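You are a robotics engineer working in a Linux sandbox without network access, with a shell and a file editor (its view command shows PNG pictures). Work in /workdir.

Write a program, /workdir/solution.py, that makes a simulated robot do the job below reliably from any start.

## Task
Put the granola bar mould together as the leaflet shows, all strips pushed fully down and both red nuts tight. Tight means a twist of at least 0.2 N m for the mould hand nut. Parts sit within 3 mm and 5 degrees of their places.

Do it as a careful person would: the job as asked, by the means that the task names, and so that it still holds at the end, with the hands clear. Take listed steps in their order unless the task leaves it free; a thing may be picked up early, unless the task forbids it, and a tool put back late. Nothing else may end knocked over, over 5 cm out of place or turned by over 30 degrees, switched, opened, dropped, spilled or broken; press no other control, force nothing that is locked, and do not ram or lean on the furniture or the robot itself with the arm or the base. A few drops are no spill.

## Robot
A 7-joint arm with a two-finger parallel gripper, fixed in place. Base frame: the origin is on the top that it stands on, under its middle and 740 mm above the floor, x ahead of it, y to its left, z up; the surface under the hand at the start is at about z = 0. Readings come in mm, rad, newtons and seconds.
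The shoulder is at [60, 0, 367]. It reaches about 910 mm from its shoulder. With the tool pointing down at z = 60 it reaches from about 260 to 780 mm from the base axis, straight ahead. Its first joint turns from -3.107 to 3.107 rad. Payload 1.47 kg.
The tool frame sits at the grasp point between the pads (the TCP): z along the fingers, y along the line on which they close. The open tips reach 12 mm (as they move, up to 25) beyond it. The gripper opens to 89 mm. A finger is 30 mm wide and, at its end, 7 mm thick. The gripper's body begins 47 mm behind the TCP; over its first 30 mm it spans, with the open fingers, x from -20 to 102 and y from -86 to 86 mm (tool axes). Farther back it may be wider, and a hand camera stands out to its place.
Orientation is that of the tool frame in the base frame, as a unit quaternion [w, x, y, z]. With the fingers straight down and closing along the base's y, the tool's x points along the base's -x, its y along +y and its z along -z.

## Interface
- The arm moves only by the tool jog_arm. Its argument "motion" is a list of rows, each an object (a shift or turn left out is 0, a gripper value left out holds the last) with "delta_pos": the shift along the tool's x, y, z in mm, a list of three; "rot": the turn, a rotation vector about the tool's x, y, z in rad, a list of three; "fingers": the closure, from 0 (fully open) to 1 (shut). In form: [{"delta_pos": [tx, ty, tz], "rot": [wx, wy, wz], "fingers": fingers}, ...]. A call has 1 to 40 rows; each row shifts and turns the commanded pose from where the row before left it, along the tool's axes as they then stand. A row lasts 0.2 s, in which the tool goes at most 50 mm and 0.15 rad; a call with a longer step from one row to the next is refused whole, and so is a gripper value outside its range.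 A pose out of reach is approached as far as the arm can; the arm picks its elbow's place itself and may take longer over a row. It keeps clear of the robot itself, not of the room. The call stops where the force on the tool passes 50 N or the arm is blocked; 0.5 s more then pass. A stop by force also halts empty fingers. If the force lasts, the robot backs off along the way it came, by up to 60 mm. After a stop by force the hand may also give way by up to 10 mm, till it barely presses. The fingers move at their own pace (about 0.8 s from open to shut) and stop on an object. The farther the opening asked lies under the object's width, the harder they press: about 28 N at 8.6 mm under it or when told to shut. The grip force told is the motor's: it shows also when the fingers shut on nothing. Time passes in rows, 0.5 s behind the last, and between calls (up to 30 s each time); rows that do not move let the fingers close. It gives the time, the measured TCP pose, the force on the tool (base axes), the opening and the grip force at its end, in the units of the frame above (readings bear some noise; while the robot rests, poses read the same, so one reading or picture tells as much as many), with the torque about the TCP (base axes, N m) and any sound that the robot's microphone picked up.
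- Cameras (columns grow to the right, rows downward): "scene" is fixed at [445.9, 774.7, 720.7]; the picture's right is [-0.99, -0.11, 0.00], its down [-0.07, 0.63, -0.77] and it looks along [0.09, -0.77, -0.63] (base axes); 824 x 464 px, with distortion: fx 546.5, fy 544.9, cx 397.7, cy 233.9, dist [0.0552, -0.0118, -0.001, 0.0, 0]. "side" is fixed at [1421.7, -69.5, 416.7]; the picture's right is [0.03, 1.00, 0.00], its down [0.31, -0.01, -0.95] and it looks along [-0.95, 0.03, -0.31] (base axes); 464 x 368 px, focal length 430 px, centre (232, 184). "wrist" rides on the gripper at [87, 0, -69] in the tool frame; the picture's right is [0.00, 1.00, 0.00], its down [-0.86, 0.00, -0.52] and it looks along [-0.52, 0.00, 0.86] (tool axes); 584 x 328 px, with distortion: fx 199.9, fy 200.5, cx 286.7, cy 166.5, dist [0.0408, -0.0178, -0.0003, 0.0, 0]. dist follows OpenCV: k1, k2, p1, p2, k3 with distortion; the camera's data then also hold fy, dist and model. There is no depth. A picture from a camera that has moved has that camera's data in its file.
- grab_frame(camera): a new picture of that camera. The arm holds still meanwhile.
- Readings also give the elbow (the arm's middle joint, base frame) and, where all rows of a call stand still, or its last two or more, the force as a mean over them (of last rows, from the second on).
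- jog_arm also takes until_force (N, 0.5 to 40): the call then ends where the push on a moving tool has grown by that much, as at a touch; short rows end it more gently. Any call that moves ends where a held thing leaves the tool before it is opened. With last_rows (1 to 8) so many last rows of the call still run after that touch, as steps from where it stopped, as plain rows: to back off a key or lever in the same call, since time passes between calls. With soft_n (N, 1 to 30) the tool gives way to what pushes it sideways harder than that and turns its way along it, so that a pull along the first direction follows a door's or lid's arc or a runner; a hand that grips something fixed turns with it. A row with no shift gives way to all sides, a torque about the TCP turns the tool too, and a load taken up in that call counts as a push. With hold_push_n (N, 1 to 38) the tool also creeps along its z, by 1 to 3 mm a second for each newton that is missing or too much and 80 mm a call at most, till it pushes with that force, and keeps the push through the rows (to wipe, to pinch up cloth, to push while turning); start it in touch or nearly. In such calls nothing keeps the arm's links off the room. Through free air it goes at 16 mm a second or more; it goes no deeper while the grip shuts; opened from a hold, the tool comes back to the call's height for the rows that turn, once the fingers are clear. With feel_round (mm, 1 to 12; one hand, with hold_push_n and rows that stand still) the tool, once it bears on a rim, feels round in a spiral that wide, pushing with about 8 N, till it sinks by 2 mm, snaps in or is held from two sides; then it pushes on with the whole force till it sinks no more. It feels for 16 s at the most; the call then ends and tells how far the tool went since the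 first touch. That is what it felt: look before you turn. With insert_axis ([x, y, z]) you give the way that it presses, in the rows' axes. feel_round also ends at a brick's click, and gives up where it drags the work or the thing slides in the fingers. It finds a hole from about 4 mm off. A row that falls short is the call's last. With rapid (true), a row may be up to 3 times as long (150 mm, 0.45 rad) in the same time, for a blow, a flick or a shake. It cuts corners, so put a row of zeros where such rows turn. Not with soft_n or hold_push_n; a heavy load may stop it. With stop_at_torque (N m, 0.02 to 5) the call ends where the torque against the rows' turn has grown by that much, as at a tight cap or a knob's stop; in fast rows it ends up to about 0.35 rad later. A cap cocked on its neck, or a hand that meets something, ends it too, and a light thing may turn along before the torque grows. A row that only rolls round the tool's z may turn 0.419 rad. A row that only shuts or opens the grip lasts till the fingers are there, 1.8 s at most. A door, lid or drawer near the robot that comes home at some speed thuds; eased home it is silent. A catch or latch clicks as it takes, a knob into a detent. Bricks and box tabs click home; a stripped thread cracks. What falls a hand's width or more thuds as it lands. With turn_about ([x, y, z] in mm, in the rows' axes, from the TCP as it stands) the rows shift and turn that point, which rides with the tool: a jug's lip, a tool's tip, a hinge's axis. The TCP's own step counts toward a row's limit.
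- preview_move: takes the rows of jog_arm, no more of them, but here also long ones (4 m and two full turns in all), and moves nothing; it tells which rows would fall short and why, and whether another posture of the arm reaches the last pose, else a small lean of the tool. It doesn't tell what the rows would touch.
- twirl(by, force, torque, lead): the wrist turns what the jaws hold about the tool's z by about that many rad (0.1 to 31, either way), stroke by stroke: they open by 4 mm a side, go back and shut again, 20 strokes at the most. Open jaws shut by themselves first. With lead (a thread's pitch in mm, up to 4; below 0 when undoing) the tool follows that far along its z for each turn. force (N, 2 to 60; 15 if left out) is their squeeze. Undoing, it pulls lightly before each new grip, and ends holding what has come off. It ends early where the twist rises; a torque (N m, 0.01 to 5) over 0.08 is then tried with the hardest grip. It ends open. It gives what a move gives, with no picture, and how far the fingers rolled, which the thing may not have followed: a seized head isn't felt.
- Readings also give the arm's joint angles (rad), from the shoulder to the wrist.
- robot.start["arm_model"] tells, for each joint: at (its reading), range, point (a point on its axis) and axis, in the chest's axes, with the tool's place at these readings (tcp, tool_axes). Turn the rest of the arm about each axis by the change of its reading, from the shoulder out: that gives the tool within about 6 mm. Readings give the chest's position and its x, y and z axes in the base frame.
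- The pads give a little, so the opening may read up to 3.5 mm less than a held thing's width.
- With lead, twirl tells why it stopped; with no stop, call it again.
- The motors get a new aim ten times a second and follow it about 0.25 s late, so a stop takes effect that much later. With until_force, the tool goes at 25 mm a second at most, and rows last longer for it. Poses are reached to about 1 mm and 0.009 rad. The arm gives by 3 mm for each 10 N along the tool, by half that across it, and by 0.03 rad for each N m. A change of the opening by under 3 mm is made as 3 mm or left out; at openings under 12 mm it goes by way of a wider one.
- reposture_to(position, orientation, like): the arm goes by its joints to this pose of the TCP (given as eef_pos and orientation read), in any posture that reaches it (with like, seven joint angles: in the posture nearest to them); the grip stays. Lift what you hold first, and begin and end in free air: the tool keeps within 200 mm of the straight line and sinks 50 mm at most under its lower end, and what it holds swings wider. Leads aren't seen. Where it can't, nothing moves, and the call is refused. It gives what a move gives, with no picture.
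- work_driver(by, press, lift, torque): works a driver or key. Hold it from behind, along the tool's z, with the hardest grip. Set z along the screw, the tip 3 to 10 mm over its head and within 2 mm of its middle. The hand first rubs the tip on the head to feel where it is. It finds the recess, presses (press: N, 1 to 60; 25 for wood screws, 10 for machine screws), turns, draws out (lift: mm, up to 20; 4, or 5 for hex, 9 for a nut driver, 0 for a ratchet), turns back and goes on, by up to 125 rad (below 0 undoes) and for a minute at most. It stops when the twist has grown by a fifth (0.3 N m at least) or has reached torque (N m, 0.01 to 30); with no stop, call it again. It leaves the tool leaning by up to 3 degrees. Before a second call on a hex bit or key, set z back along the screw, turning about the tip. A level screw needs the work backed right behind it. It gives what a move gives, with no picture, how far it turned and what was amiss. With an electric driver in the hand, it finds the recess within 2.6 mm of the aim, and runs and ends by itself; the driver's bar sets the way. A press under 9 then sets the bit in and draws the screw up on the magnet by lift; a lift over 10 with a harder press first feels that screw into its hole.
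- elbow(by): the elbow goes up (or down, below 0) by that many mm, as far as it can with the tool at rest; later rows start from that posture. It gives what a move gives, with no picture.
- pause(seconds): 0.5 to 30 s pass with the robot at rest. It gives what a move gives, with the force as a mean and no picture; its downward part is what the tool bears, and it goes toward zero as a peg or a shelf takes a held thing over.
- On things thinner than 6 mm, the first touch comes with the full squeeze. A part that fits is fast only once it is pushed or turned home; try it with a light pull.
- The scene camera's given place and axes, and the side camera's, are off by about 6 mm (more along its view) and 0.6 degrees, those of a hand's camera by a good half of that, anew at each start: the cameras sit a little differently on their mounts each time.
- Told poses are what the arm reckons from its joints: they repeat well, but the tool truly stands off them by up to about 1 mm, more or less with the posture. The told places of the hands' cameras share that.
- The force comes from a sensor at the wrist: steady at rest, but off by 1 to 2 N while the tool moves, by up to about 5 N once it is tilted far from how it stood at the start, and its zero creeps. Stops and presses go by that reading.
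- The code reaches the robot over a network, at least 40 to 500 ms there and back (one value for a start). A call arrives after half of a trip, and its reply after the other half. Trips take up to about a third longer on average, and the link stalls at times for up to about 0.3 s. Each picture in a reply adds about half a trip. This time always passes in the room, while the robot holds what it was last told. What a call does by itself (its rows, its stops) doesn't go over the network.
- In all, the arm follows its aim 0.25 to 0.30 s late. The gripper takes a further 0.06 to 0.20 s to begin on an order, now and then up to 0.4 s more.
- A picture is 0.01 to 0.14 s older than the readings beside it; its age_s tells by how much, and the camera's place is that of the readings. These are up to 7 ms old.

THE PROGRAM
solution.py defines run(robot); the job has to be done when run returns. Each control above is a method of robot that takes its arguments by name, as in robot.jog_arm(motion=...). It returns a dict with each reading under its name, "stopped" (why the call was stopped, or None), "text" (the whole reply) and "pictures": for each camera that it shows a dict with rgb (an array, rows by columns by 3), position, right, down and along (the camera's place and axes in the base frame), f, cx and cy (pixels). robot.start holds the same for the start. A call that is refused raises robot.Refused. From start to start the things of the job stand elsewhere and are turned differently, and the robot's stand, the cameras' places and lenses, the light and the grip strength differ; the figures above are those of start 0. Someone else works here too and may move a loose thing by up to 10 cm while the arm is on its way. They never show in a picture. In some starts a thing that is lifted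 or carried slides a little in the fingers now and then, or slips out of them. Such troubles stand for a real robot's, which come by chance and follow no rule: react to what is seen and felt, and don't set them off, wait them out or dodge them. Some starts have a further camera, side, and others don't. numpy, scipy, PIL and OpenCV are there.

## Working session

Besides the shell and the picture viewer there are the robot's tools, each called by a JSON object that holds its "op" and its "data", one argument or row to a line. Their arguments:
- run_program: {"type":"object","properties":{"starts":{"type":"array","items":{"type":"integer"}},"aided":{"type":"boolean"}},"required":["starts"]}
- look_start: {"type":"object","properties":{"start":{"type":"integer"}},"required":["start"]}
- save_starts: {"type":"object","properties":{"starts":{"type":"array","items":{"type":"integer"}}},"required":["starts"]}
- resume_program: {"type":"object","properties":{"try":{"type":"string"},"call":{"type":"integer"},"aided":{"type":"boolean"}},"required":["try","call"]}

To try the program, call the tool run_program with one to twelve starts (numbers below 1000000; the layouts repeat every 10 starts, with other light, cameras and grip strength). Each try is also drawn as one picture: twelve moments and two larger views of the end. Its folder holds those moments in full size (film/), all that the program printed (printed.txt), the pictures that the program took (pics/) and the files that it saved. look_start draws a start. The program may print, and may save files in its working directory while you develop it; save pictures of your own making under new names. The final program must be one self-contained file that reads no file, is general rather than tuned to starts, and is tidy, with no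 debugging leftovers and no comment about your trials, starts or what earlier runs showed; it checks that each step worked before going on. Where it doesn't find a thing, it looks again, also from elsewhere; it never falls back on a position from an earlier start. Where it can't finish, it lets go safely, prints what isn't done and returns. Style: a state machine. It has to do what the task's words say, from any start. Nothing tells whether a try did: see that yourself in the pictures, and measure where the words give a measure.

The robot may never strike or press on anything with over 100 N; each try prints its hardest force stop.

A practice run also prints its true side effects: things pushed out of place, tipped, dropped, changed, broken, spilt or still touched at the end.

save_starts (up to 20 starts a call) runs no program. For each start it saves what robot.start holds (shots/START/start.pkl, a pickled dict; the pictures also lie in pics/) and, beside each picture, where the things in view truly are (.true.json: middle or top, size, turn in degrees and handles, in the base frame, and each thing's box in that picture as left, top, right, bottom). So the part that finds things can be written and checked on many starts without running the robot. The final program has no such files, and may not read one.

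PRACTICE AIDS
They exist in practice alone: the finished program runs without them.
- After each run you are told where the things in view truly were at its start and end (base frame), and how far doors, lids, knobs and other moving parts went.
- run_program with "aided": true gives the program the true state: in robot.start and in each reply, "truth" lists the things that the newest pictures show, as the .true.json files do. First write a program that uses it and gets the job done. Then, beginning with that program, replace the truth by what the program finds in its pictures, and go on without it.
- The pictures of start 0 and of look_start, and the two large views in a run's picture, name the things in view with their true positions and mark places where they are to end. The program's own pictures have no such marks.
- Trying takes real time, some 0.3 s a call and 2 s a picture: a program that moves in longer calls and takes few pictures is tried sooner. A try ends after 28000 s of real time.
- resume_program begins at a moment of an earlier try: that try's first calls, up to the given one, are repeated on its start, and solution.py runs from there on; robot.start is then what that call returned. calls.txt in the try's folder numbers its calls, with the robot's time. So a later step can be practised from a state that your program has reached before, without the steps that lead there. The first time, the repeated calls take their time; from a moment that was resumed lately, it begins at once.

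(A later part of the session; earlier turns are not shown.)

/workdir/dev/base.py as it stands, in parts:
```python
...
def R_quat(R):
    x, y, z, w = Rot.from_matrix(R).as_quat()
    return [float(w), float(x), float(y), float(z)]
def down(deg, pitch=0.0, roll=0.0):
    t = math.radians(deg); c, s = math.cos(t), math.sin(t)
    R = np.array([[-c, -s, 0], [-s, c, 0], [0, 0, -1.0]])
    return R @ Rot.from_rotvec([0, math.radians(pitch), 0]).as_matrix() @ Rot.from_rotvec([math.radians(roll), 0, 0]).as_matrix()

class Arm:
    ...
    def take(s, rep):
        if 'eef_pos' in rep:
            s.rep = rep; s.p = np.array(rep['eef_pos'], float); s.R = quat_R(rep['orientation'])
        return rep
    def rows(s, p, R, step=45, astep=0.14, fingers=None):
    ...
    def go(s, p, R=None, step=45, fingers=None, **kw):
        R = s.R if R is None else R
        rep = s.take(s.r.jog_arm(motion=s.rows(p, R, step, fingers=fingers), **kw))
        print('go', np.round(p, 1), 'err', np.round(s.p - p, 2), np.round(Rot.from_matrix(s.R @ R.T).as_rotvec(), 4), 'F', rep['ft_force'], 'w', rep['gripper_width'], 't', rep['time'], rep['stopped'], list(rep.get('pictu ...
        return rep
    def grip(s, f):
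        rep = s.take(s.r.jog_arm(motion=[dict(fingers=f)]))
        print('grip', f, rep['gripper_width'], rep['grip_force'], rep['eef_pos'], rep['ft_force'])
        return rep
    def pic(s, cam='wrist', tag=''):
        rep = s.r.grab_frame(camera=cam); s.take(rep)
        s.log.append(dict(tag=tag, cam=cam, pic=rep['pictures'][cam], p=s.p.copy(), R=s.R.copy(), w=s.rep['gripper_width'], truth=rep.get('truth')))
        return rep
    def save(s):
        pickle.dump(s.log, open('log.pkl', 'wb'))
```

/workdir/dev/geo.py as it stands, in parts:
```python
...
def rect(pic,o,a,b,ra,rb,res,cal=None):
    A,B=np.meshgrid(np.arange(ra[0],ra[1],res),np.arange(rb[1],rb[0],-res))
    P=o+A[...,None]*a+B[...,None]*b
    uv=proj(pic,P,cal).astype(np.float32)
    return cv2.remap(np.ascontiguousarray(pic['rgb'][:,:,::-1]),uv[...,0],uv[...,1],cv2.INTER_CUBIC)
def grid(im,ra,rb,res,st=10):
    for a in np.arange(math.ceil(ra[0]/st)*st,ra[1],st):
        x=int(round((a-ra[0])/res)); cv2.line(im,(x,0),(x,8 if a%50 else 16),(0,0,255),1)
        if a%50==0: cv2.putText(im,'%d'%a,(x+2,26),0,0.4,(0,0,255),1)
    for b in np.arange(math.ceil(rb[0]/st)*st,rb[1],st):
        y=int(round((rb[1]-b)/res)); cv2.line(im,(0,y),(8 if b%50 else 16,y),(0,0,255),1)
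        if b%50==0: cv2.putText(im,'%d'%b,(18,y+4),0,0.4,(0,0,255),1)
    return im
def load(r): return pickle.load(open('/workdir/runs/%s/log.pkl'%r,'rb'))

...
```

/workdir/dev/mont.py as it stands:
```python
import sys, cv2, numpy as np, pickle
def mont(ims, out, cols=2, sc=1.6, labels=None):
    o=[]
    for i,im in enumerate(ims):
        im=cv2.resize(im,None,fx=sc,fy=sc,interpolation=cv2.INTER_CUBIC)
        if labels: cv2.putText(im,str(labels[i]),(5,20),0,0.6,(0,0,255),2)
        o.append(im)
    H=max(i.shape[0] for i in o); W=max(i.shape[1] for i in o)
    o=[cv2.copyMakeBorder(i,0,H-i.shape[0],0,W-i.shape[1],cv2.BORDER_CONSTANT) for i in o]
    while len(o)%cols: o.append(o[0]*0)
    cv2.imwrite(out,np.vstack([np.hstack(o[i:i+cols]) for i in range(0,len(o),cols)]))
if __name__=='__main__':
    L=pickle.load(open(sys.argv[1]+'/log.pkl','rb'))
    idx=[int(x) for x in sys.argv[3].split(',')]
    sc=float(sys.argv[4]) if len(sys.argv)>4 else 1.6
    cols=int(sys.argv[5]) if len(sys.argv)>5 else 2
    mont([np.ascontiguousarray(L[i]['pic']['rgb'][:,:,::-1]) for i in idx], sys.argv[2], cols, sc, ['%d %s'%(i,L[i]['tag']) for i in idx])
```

View /workdir/v/a.png

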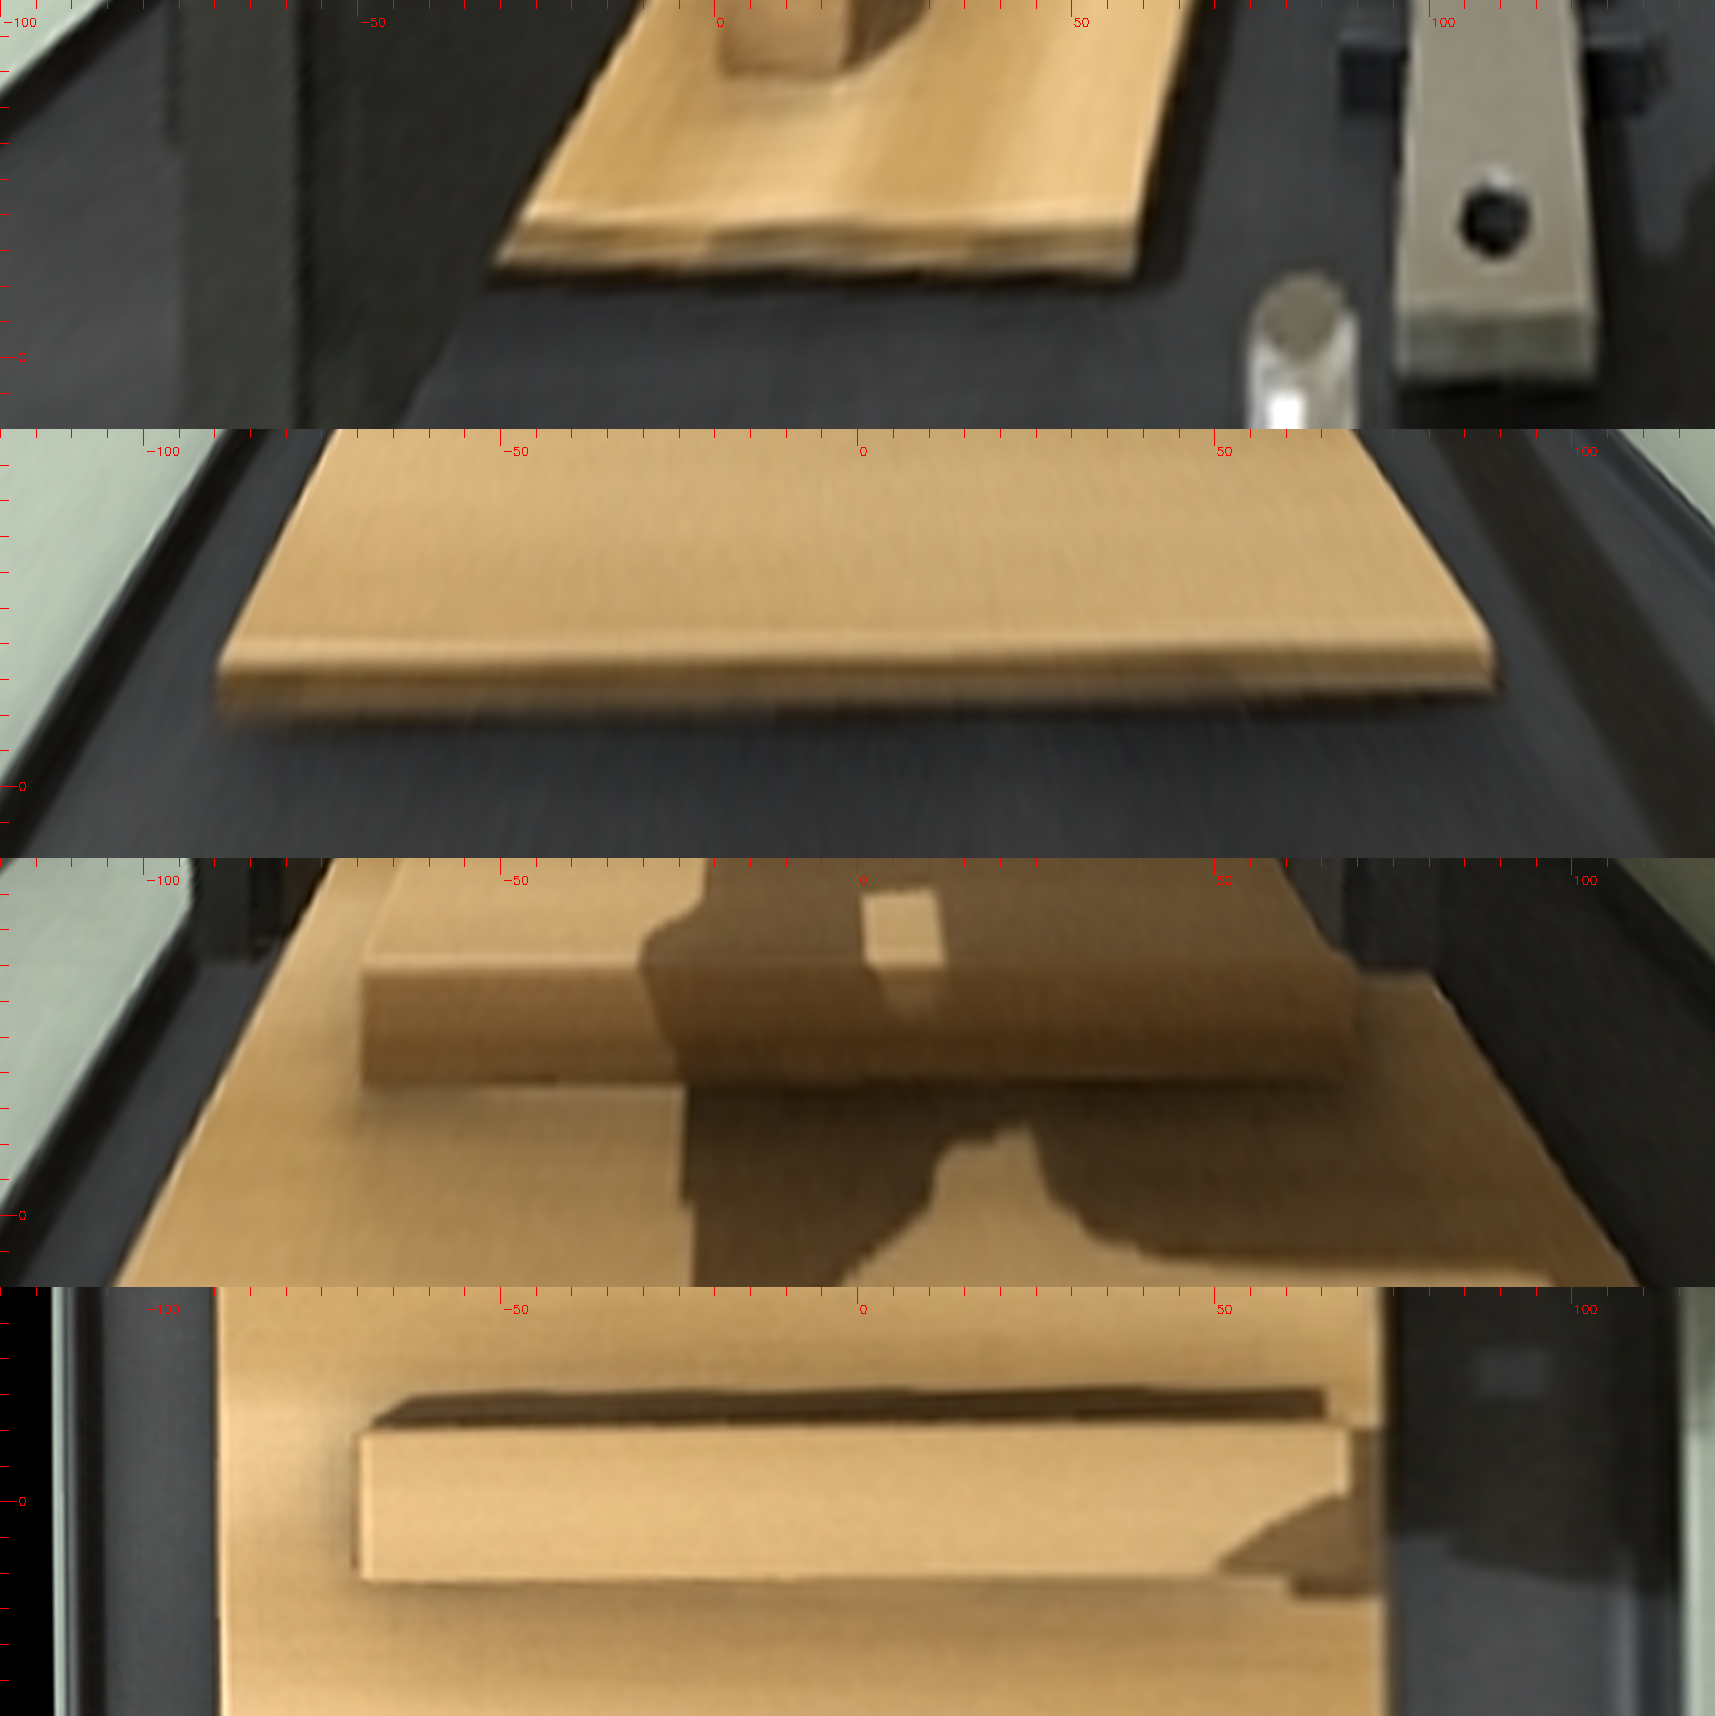

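View /workdir/v/b.png

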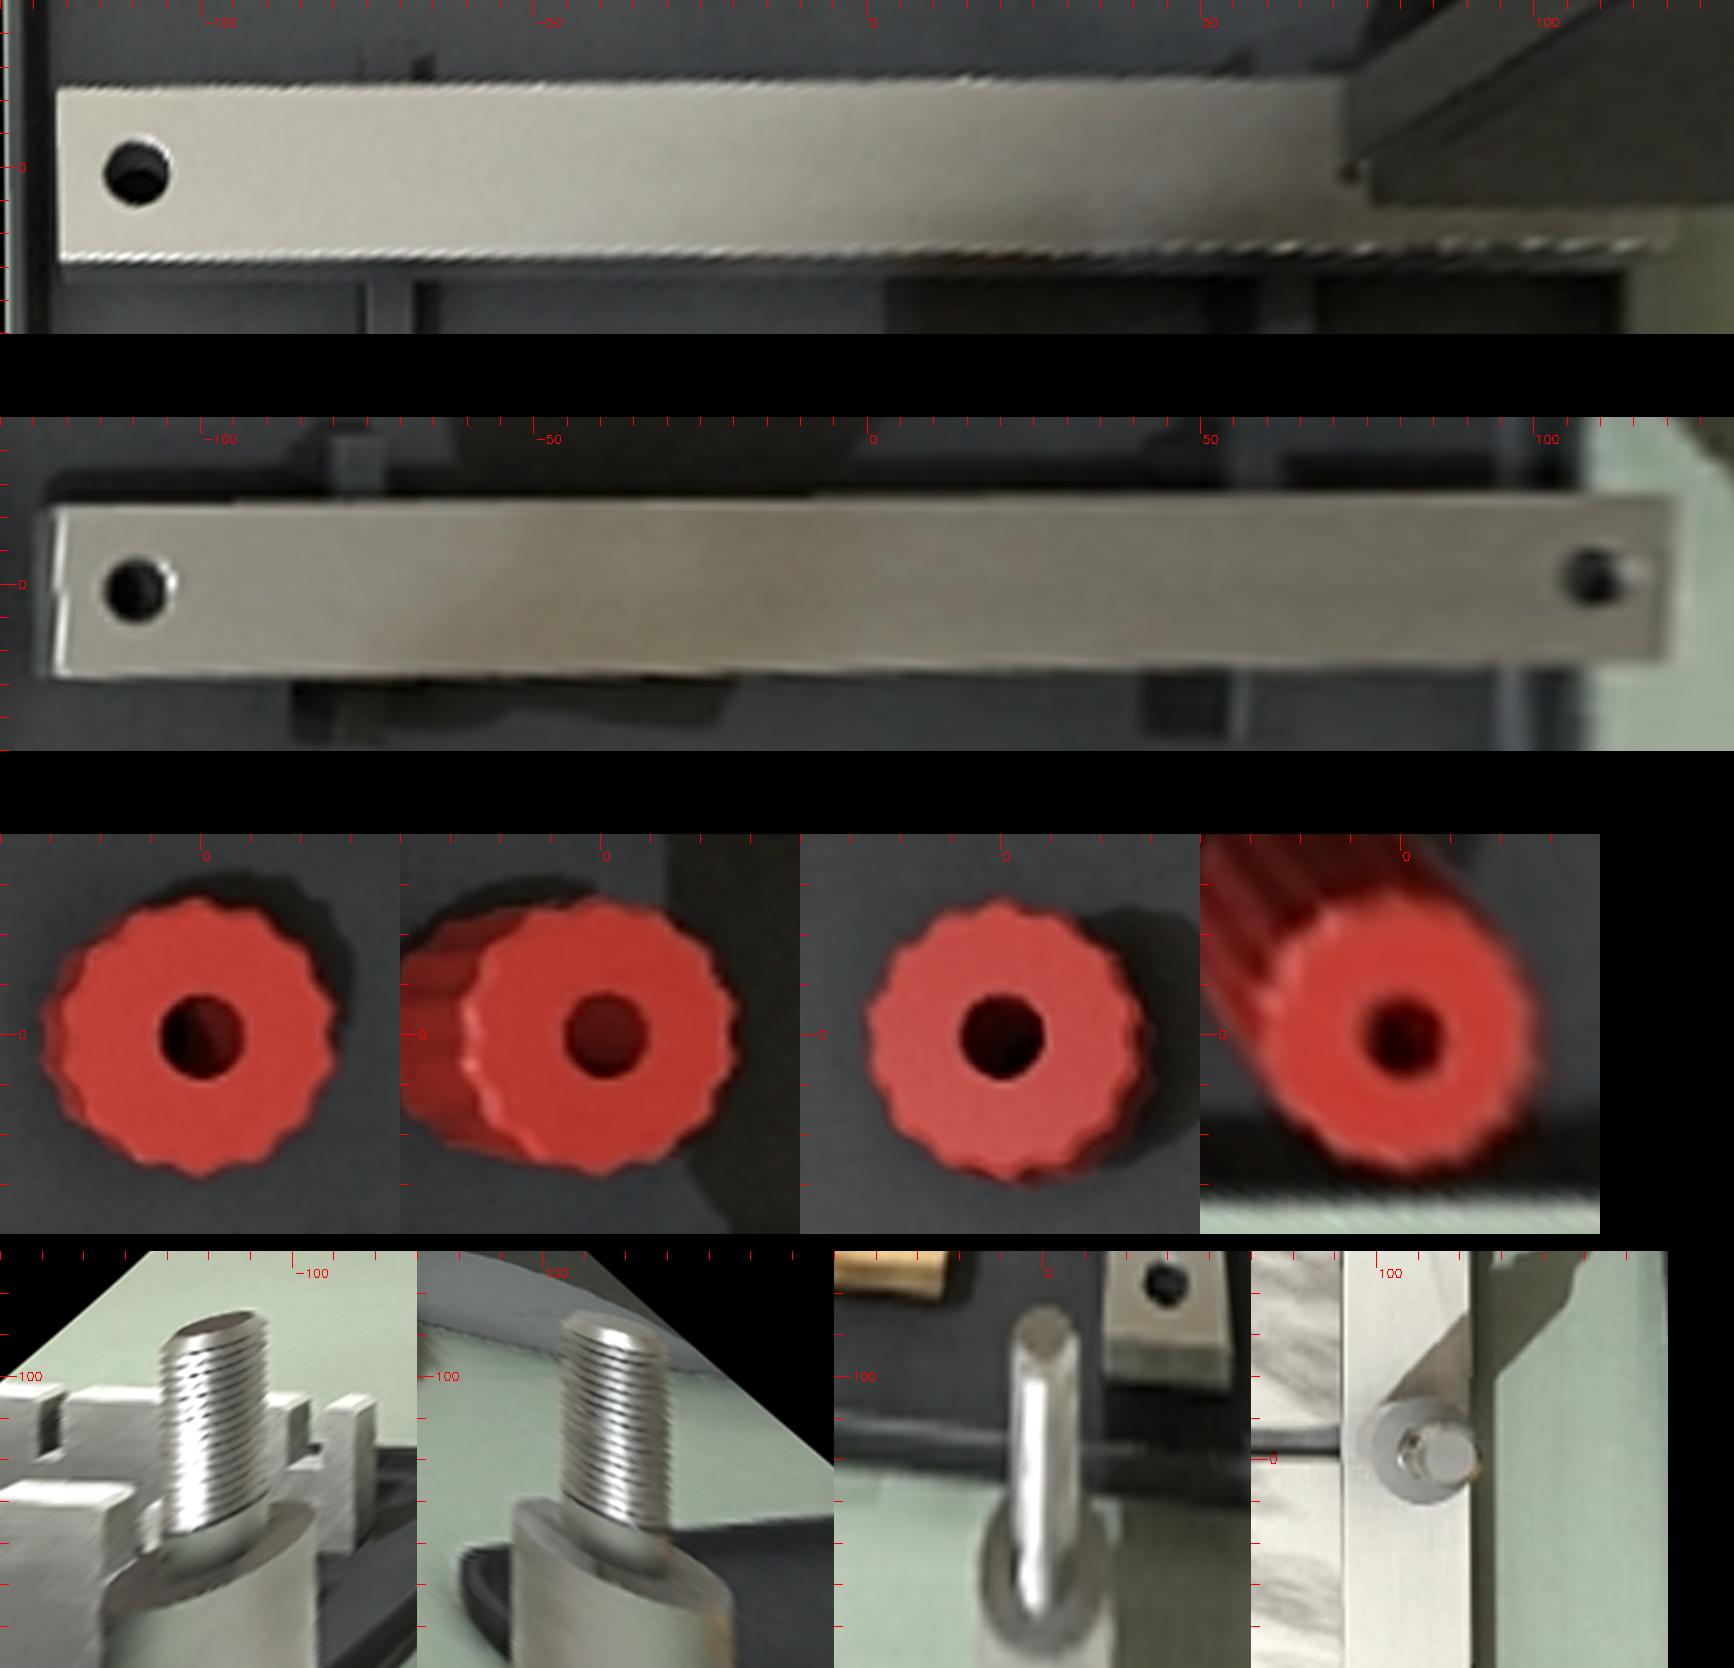

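```bash
cd /workdir; cat > dev/e5.py <<'EOF'
def run(robot):
    a = Arm(robot)
    r = a.go([a.p[0], a.p[1], 380])
    r = a.take(robot.reposture_to(position=[520, -60, 330], orientation=R_quat(down(135)), like=[-0.13, 0.1, 0, 1.9, 0, 1.1, 0.65]))
    def pv(p, R, full=False):
        r = robot.preview_move(motion=a.rows(p, R, 4000, 10))
        print(p, r if full else r['text'])
    a.go([720, -160, 200], down(133, 10)); a.pic()
    pv([779, -168, 39], down(133), True)
    pv([779, -168, 39], down(133, 5), True)
    pv([779, -168, 39], down(133, 10))
    pv([779, -168, 120], down(133, 10))
    a.go([463, -74, 300], down(135, 20)); a.pic()
    a.go([300, 160, 300], down(135, 20)); a.pic()
    a.go([250, 130, 200], down(135)); a.pic(); a.pic('scene'); a.pic('side')
    print(a.rep['text'])
    for p in ([225, 117, 35], [205, 94, 35], [197, 105, 35], [205, 94, 100], [190, 80, 35], [240, 60, 35]):
        pv(p, down(135))
    a.grip(0.5)
    for p in ([225, 117, 35], [205, 94, 35], [197, 105, 35], [205, 94, 100], [190, 80, 35], [240, 60, 35]):
        pv(p, down(135))
        pv(p, down(135, 0, 10))
        pv(p, down(135, 0, -10))
    a.save()
EOF
cat dev/base.py dev/e5.py > solution.py
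```

```text
(no output)
```

{"op": "run_program", "data": {
  "starts": [3]
}}

```text
start 3: the program ran to its end; ended at 16 s after 41 calls; force stops 0; side effects: none; picture: runs/006_start3/film.png
truly, at the start (base frame, mm): end wall middle [797.0, -187.0, 19.0], turned 133.0 degrees; bar divider middle [774.0, -208.0, 19.0], turned 133.0 degrees; end wall middle [751.0, -229.0, 19.0], turned 133.0 degrees; bar divider middle [729.0, -250.0, 19.0], turned 133.0 degrees; bar divider middle [706.0, -271.0, 19.0], turned 133.0 degrees; bar divider middle [683.0, -293.0, 19.0], turned 133.0 degrees; long rail middle [660.0, -314.0, 22.0], turned 133.0 degrees; long rail middle [638.0, -335.0, 22.0], turned 133.0 degrees; long rail middle [615.0, -356.0, 22.0], turned 133.0 degrees; pressing plate middle [295.0, 159.0, 21.0], turned 134.0 degrees; clamp bar middle [205.0, 94.0, 20.0], turned 134.0 degrees; mould hand nut middle [396.0, 195.0, 14.0], turned 134.0 degrees; mould hand nut middle [334.0, 259.0, 14.0], turned 134.0 degrees; bar mould leaflet middle [306.0, -295.0, 133.0], turned 130.0 degrees; bar mould slab middle [463.0, -74.0, 53.0], turned 135.0 degrees; bar mould parts tray middle [706.0, -271.0, 7.0], turned 133.0 degrees
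truly, at the end (base frame, mm): end wall middle [797.0, -187.0, 19.0], turned 133.0 degrees; bar divider middle [774.0, -208.0, 19.0], turned 133.0 degrees; end wall middle [751.0, -229.0, 19.0], turned 133.0 degrees; bar divider middle [729.0, -250.0, 19.0], turned 133.0 degrees; bar divider middle [706.0, -271.0, 19.0], turned 133.0 degrees; bar divider middle [683.0, -293.0, 19.0], turned 133.0 degrees; long rail middle [660.0, -314.0, 22.0], turned 133.0 degrees; long rail middle [638.0, -335.0, 22.0], turned 133.0 degrees; long rail middle [615.0, -356.0, 22.0], turned 133.0 degrees; pressing plate middle [295.0, 159.0, 21.0], turned 134.0 degrees; clamp bar middle [205.0, 94.0, 20.0], turned 134.0 degrees; mould hand nut middle [396.0, 195.0, 14.0], turned 134.0 degrees; mould hand nut middle [334.0, 259.0, 14.0], turned 134.0 degrees; bar mould fittings tray middle [270.0, 156.0, 8.0], turned 134.0 degrees; bar mould slab middle [463.0, -74.0, 53.0], turned 135.0 degrees; bar mould leaflet middle [306.0, -295.0, 133.0], turned 130.0 degrees
.2, 131.2, 200.1]
orientation: [-0.003, 0.924, -0.383, -0.002]
ft_force: [0.0, 0.0, -0.4]
torque: [0.01, 0.0, 0.01]
gripper_width: 88.8
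grip_force: 0.1
joint angles: [0.323, -0.724, 0.346, 3.016, 0.314, 0.843, 1.159]
elbow: [-94.9, -33.0, 619.1]
joints allow a turn about the tool's z of: [2.094, -5.236]
chest position: [-0.1, -0.2, 366.9]
chest axes: [[1.0, 0.0, 0.0], [0.0, 1.0, 0.0], [0.0, 0.0, 1.0]]
[225, 117, 35] every row is in reach
[205, 94, 35] every row is in reach
[197, 105, 35] would fall short: row 1 (row 1: the arm would meet the robot's body; short by 11.0 mm and 0.0 rad; no clear posture reaches the last pose from here; it does with the tool turned by [-0.192, 0.192, 0.0] rad about the base axes)
[205, 94, 100] every row is in reach
[190, 80, 35] would fall short: row 1 (row 1: the arm would meet the robot's body; short by 34.0 mm and 0.0 rad; no clear posture reaches the last pose from here; it does with the tool turned by [-0.192, 0.192, 0.0] rad about the base axes)
[240, 60, 35] every row is in reach
grip 0.5 44.7 0.1 [250.1, 131.1, 199.9] [0.2, -0.1, -0.2]
[225, 117, 35] every row is in reach
[225, 117, 35] every row is in reach
[225, 117, 35] every row is in reach
[205, 94, 35] every row is in reach
[205, 94, 35] every row is in reach
[205, 94, 35] every row is in reach
[197, 105, 35] every row is in reach
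[197, 105, 35] would fall short: row 1 (row 1: the arm would meet the robot's body; short by 8.0 mm and 0.0 rad; no clear posture reaches the last pose from here; it does with the tool turned by [-0.192, 0.192, 0.0] rad about the base axes)
[197, 105, 35] every row is in reach
[205, 94, 100] every row is in reach
[205, 94, 100] would fall short: row 1 (row 1: the arm would meet the robot's body; short by 58.0 mm and 0.087 rad; another posture of the arm reaches the last pose)
[205, 94, 100] every row is in reach
[190, 80, 35] would fall short: row 1 (row 1: the arm would meet the robot's body; short by 11.0 mm and 0.0 rad; no clear posture reaches the last pose from here; it does with the tool turned by [-0.192, 0.192, 0.0] rad about the base axes)
[190, 80, 35] would fall short: row 1 (row 1: joint 4 at its end (1 is at the shoulder); short by 103.0 mm and 0.105 rad; no clear posture reaches the last pose from here; it does with the tool turned by [0.0, 0.262, 0.035] rad about the base axes)
[190, 80, 35] every row is in reach
[240, 60, 35] every row is in reach
[240, 60, 35] every row is in reach
[240, 60, 35] every row is in reach
```

```bash
cd /workdir; cat runs/006_start3/printed.txt | cut -c1-420; python3 dev/mont.py runs/006_start3 v/a.png 0,1,2,3,4,5 1.3
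```

```text
go [ 416.2 -202.5  380. ] err [-0.4  0.   0. ] [0. 0. 0.] F [-0.1, -0.1, -0.6] w 88.8 t 1.0 None []
go [ 720 -160  200] err [ 0.2 -1.5  0.5] [ 0.0017  0.0031 -0.0101] F [0.0, -0.2, 0.6] w 88.8 t 5.8 None []
[779, -168, 39] {'stopped': None, 'text': 'would fall short: row 1 (row 1: the arm is stretched; short by 26.0 mm and 0.017 rad; no clear posture reaches the last pose from here; it does with the tool turned by [-0.017, -0.524, 0.0] rad about the base axes)', 'would fall short': 'row 1 (row 1: the arm is stretched; short by 26.0 mm and 0.017 rad; no clear posture reaches the last pose from here; it does with the tool
[779, -168, 39] {'stopped': None, 'text': 'every row is in reach', 'every row is in reach': '', 'pictures': {}}
[779, -168, 39] every row is in reach
[779, -168, 120] every row is in reach
go [463 -74 300] err [-1.9 -0.6 -1.9] [-0.0053 -0.0032  0.0034] F [0.1, -0.1, 0.1] w 88.8 t 8.5 None []
go [300 160 300] err [-0.1 -0.2  0.8] [-0.005  -0.0033  0.0015] F [0.0, 0.2, 0.0] w 88.8 t 10.6 None []
go [250 130 200] err [0.2 1.2 0.1] [ 0.0071  0.0014 -0.0005] F [0.0, 0.0, -0.4] w 88.8 t 12.0 None []
time: 12.0
eef_pos: [250.2, 131.2, 200.1]
orientation: [-0.003, 0.924, -0.383, -0.002]
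ft_force: [0.0, 0.0, -0.4]
torque: [0.01, 0.0, 0.01]
gripper_width: 88.8
grip_force: 0.1
joint angles: [0.323, -0.724, 0.346, 3.016, 0.314, 0.843, 1.159]
elbow: [-94.9, -33.0, 619.1]
joints allow a turn about the tool's z of: [2.094, -5.236]
chest position: [-0.1, -0.2, 366.9]
chest axes: [[1.0, 0.0, 0.0], [0.0, 1.0, 0.0], [0.0, 0.0, 1.0]]
[225, 117, 35] every row is in reach
[205, 94, 35] every row is in reach
[197, 105, 35] would fall short: row 1 (row 1: the arm would meet the robot's body; short by 11.0 mm and 0.0 rad; no clear posture reaches the last pose from here; it does with the tool turned by [-0.192, 0.192, 0.0] rad about the base axes)
[205, 94, 100] every row is in reach
[190, 80, 35] would fall short: row 1 (row 1: the arm would meet the robot's body; short by 34.0 mm and 0.0 rad; no clear posture reaches the last pose from here; it does with the tool turned by [-0.192, 0.192, 0.0] rad about the base axes)
[240, 60, 35] every row is in reach
grip 0.5 44.7 0.1 [250.1, 131.1, 199.9] [0.2, -0.1, -0.2]
[225, 117, 35] every row is in reach
[225, 117, 35] every row is in reach
[225, 117, 35] every row is in reach
[205, 94, 35] every row is in reach
[205, 94, 35] every row is in reach
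[205, 94, 35] every row is in reach
[197, 105, 35] every row is in reach
[197, 105, 35] would fall short: row 1 (row 1: the arm would meet the robot's body; short by 8.0 mm and 0.0 rad; no clear posture reaches the last pose from here; it does with the tool turned by [-0.192, 0.192, 0.0] rad about the base axes)
[197, 105, 35] every row is in reach
[205, 94, 100] every row is in reach
[205, 94, 100] would fall short: row 1 (row 1: the arm would meet the robot's body; short by 58.0 mm and 0.087 rad; another posture of the arm reaches the last pose)
[205, 94, 100] every row is in reach
[190, 80, 35] would fall short: row 1 (row 1: the arm would meet the robot's body; short by 11.0 mm and 0.0 rad; no clear posture reaches the last pose from here; it does with the tool turned by [-0.192, 0.192, 0.0] rad about the base axes)
[190, 80, 35] would fall short: row 1 (row 1: joint 4 at its end (1 is at the shoulder); short by 103.0 mm and 0.105 rad; no clear posture reaches the last pose from here; it does with the tool turned by [0.0, 0.262, 0.035] rad about the base axes)
[190, 80, 35] every row is in reach
[240, 60, 35] every row is in reach
[240, 60, 35] every row is in reach
[240, 60, 35] every row is in reach
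```

View /workdir/v/a.png

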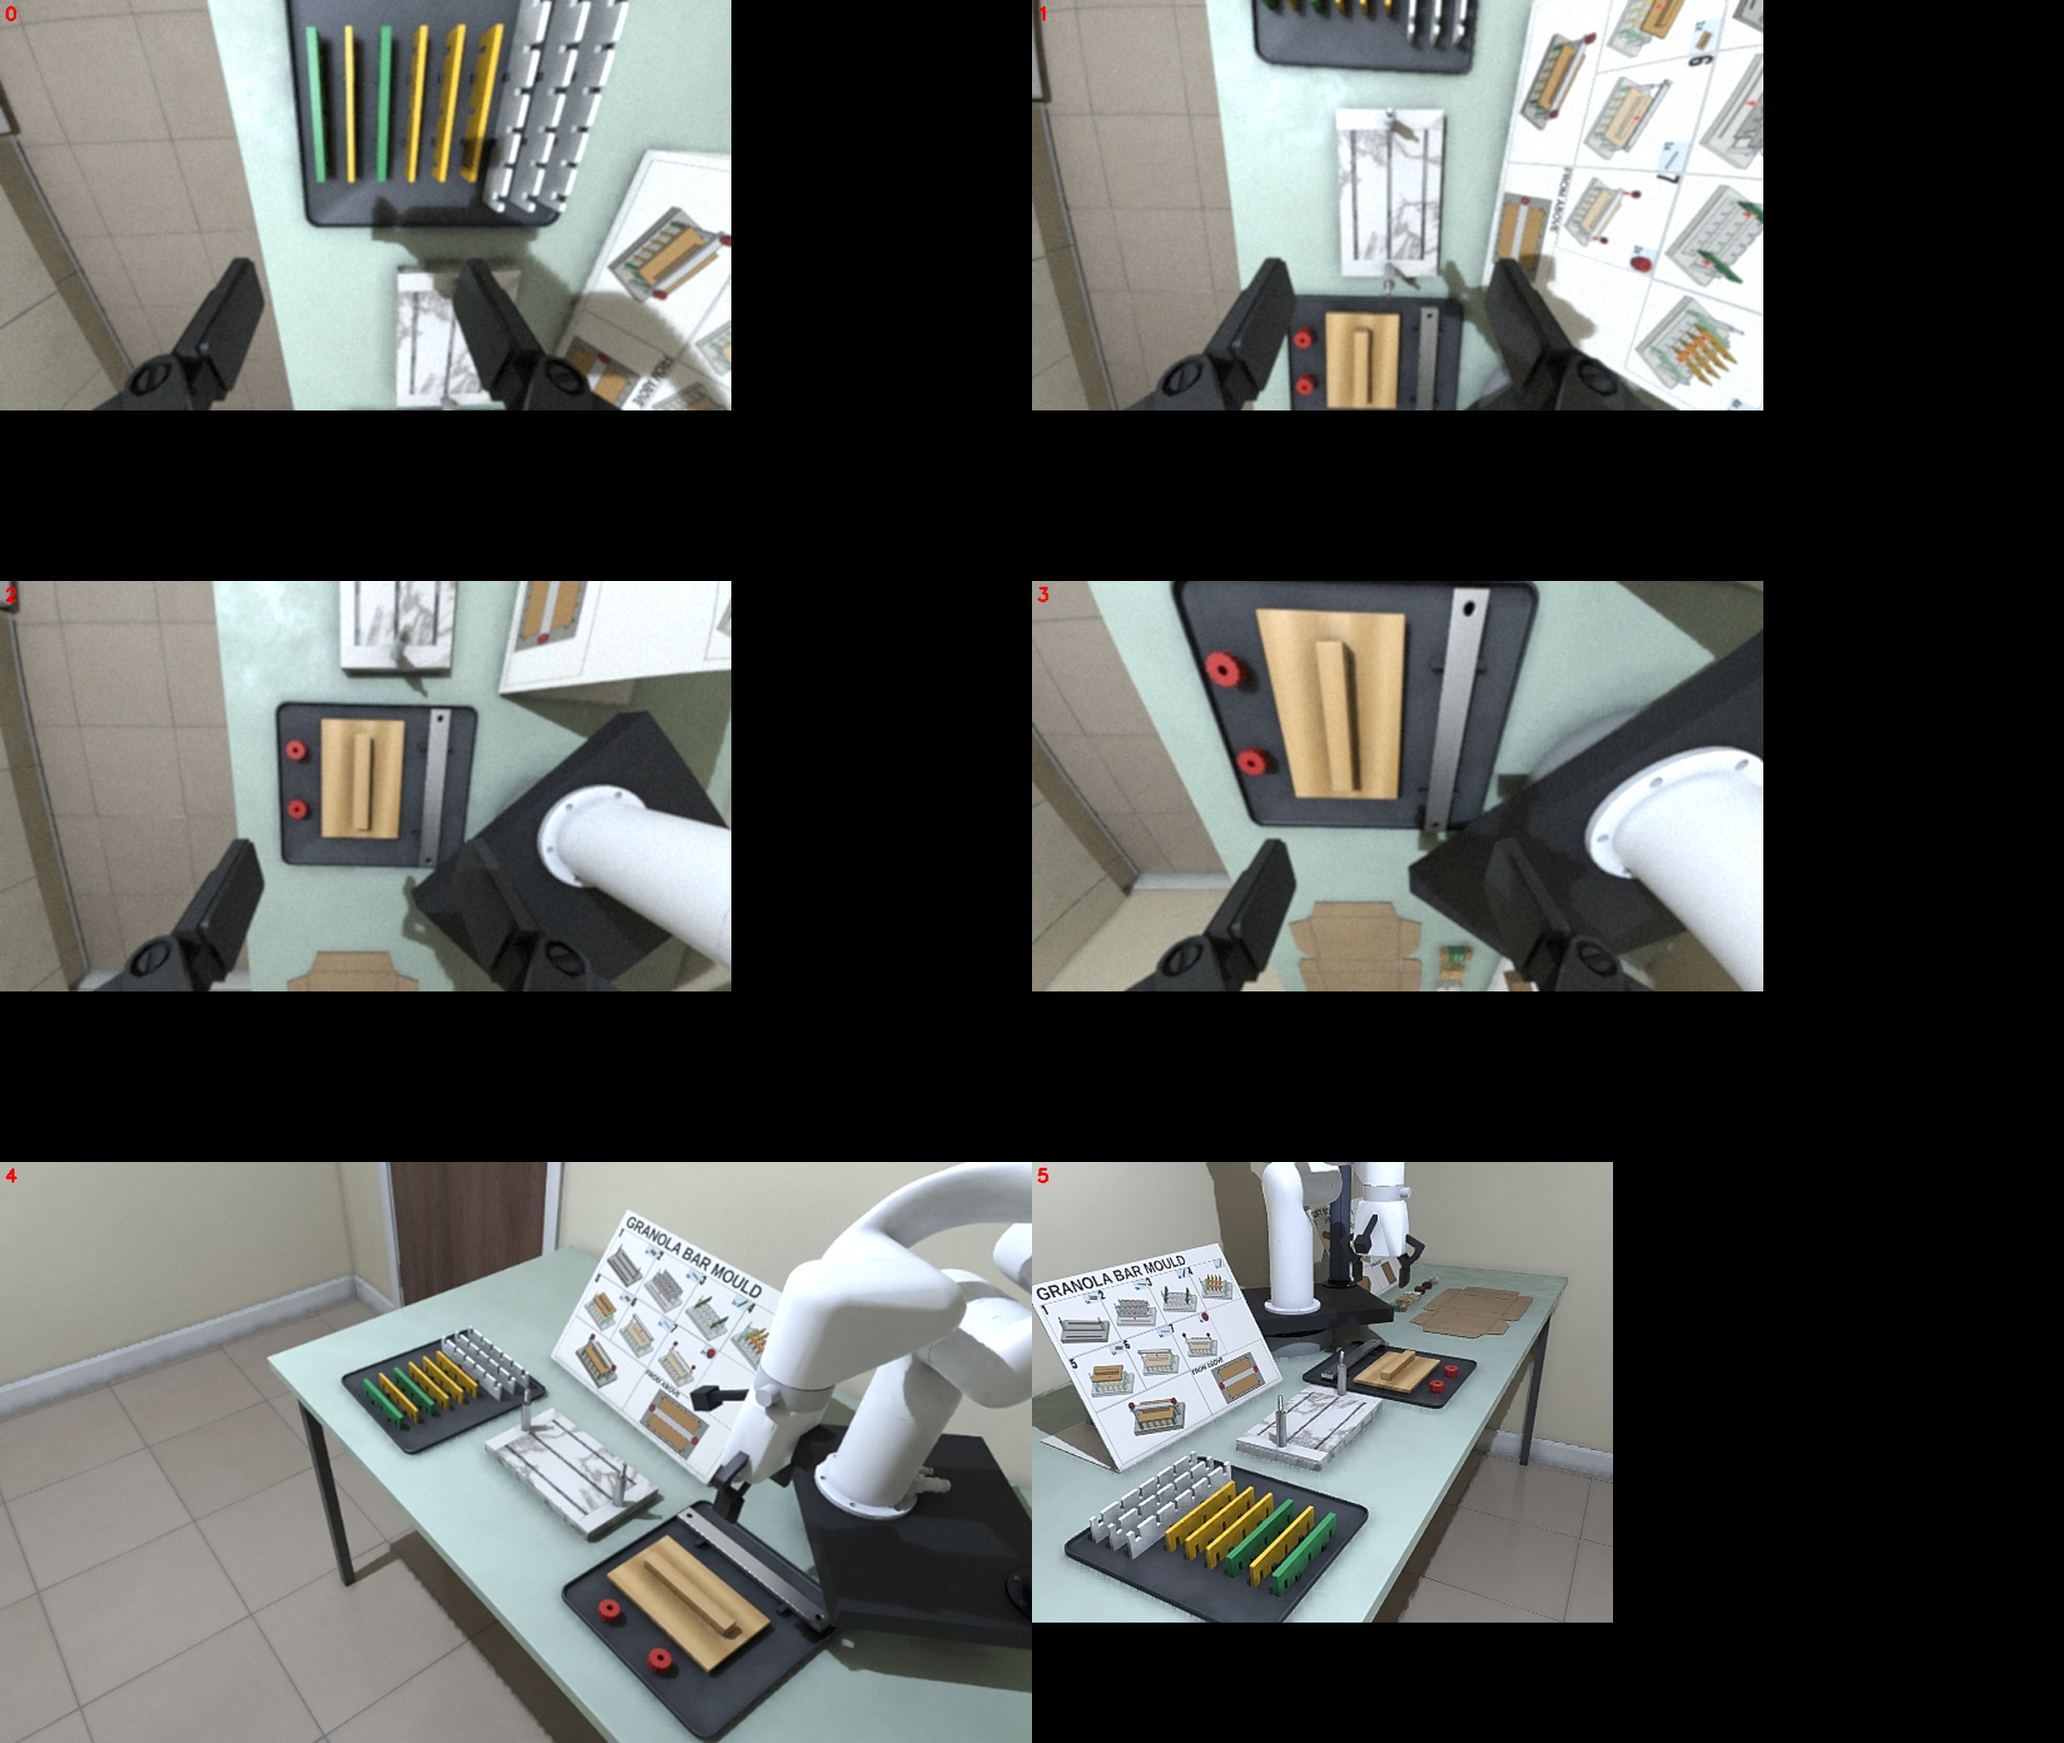

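```bash
cd /workdir/dev;  python3 - <<'EOF'
from geo import *
L=load('006_start3')
ims=[]
def G(e,o,a,b,ra,rb,res): 
    return grid(rect(e['pic'],o,a,b,ra,rb,res),ra,rb,res,10)
X,Y,Z=np.eye(3)
ims.append(G(L[2],100*Z,X,Y,(-100,300),(-200,300),0.9))
ims.append(G(L[4],100*Z,X,Y,(-100,300),(-200,300),0.9))
ims.append(G(L[5],100*X,Y,Z,(-150,250),(-50,450),0.9))
for i in range(3): ims[i]=(255*(ims[i]/255.)**0.6).astype(np.uint8)
mont(ims,'../v/a.png',3,1)
EOF
```

```text
(no output)
```

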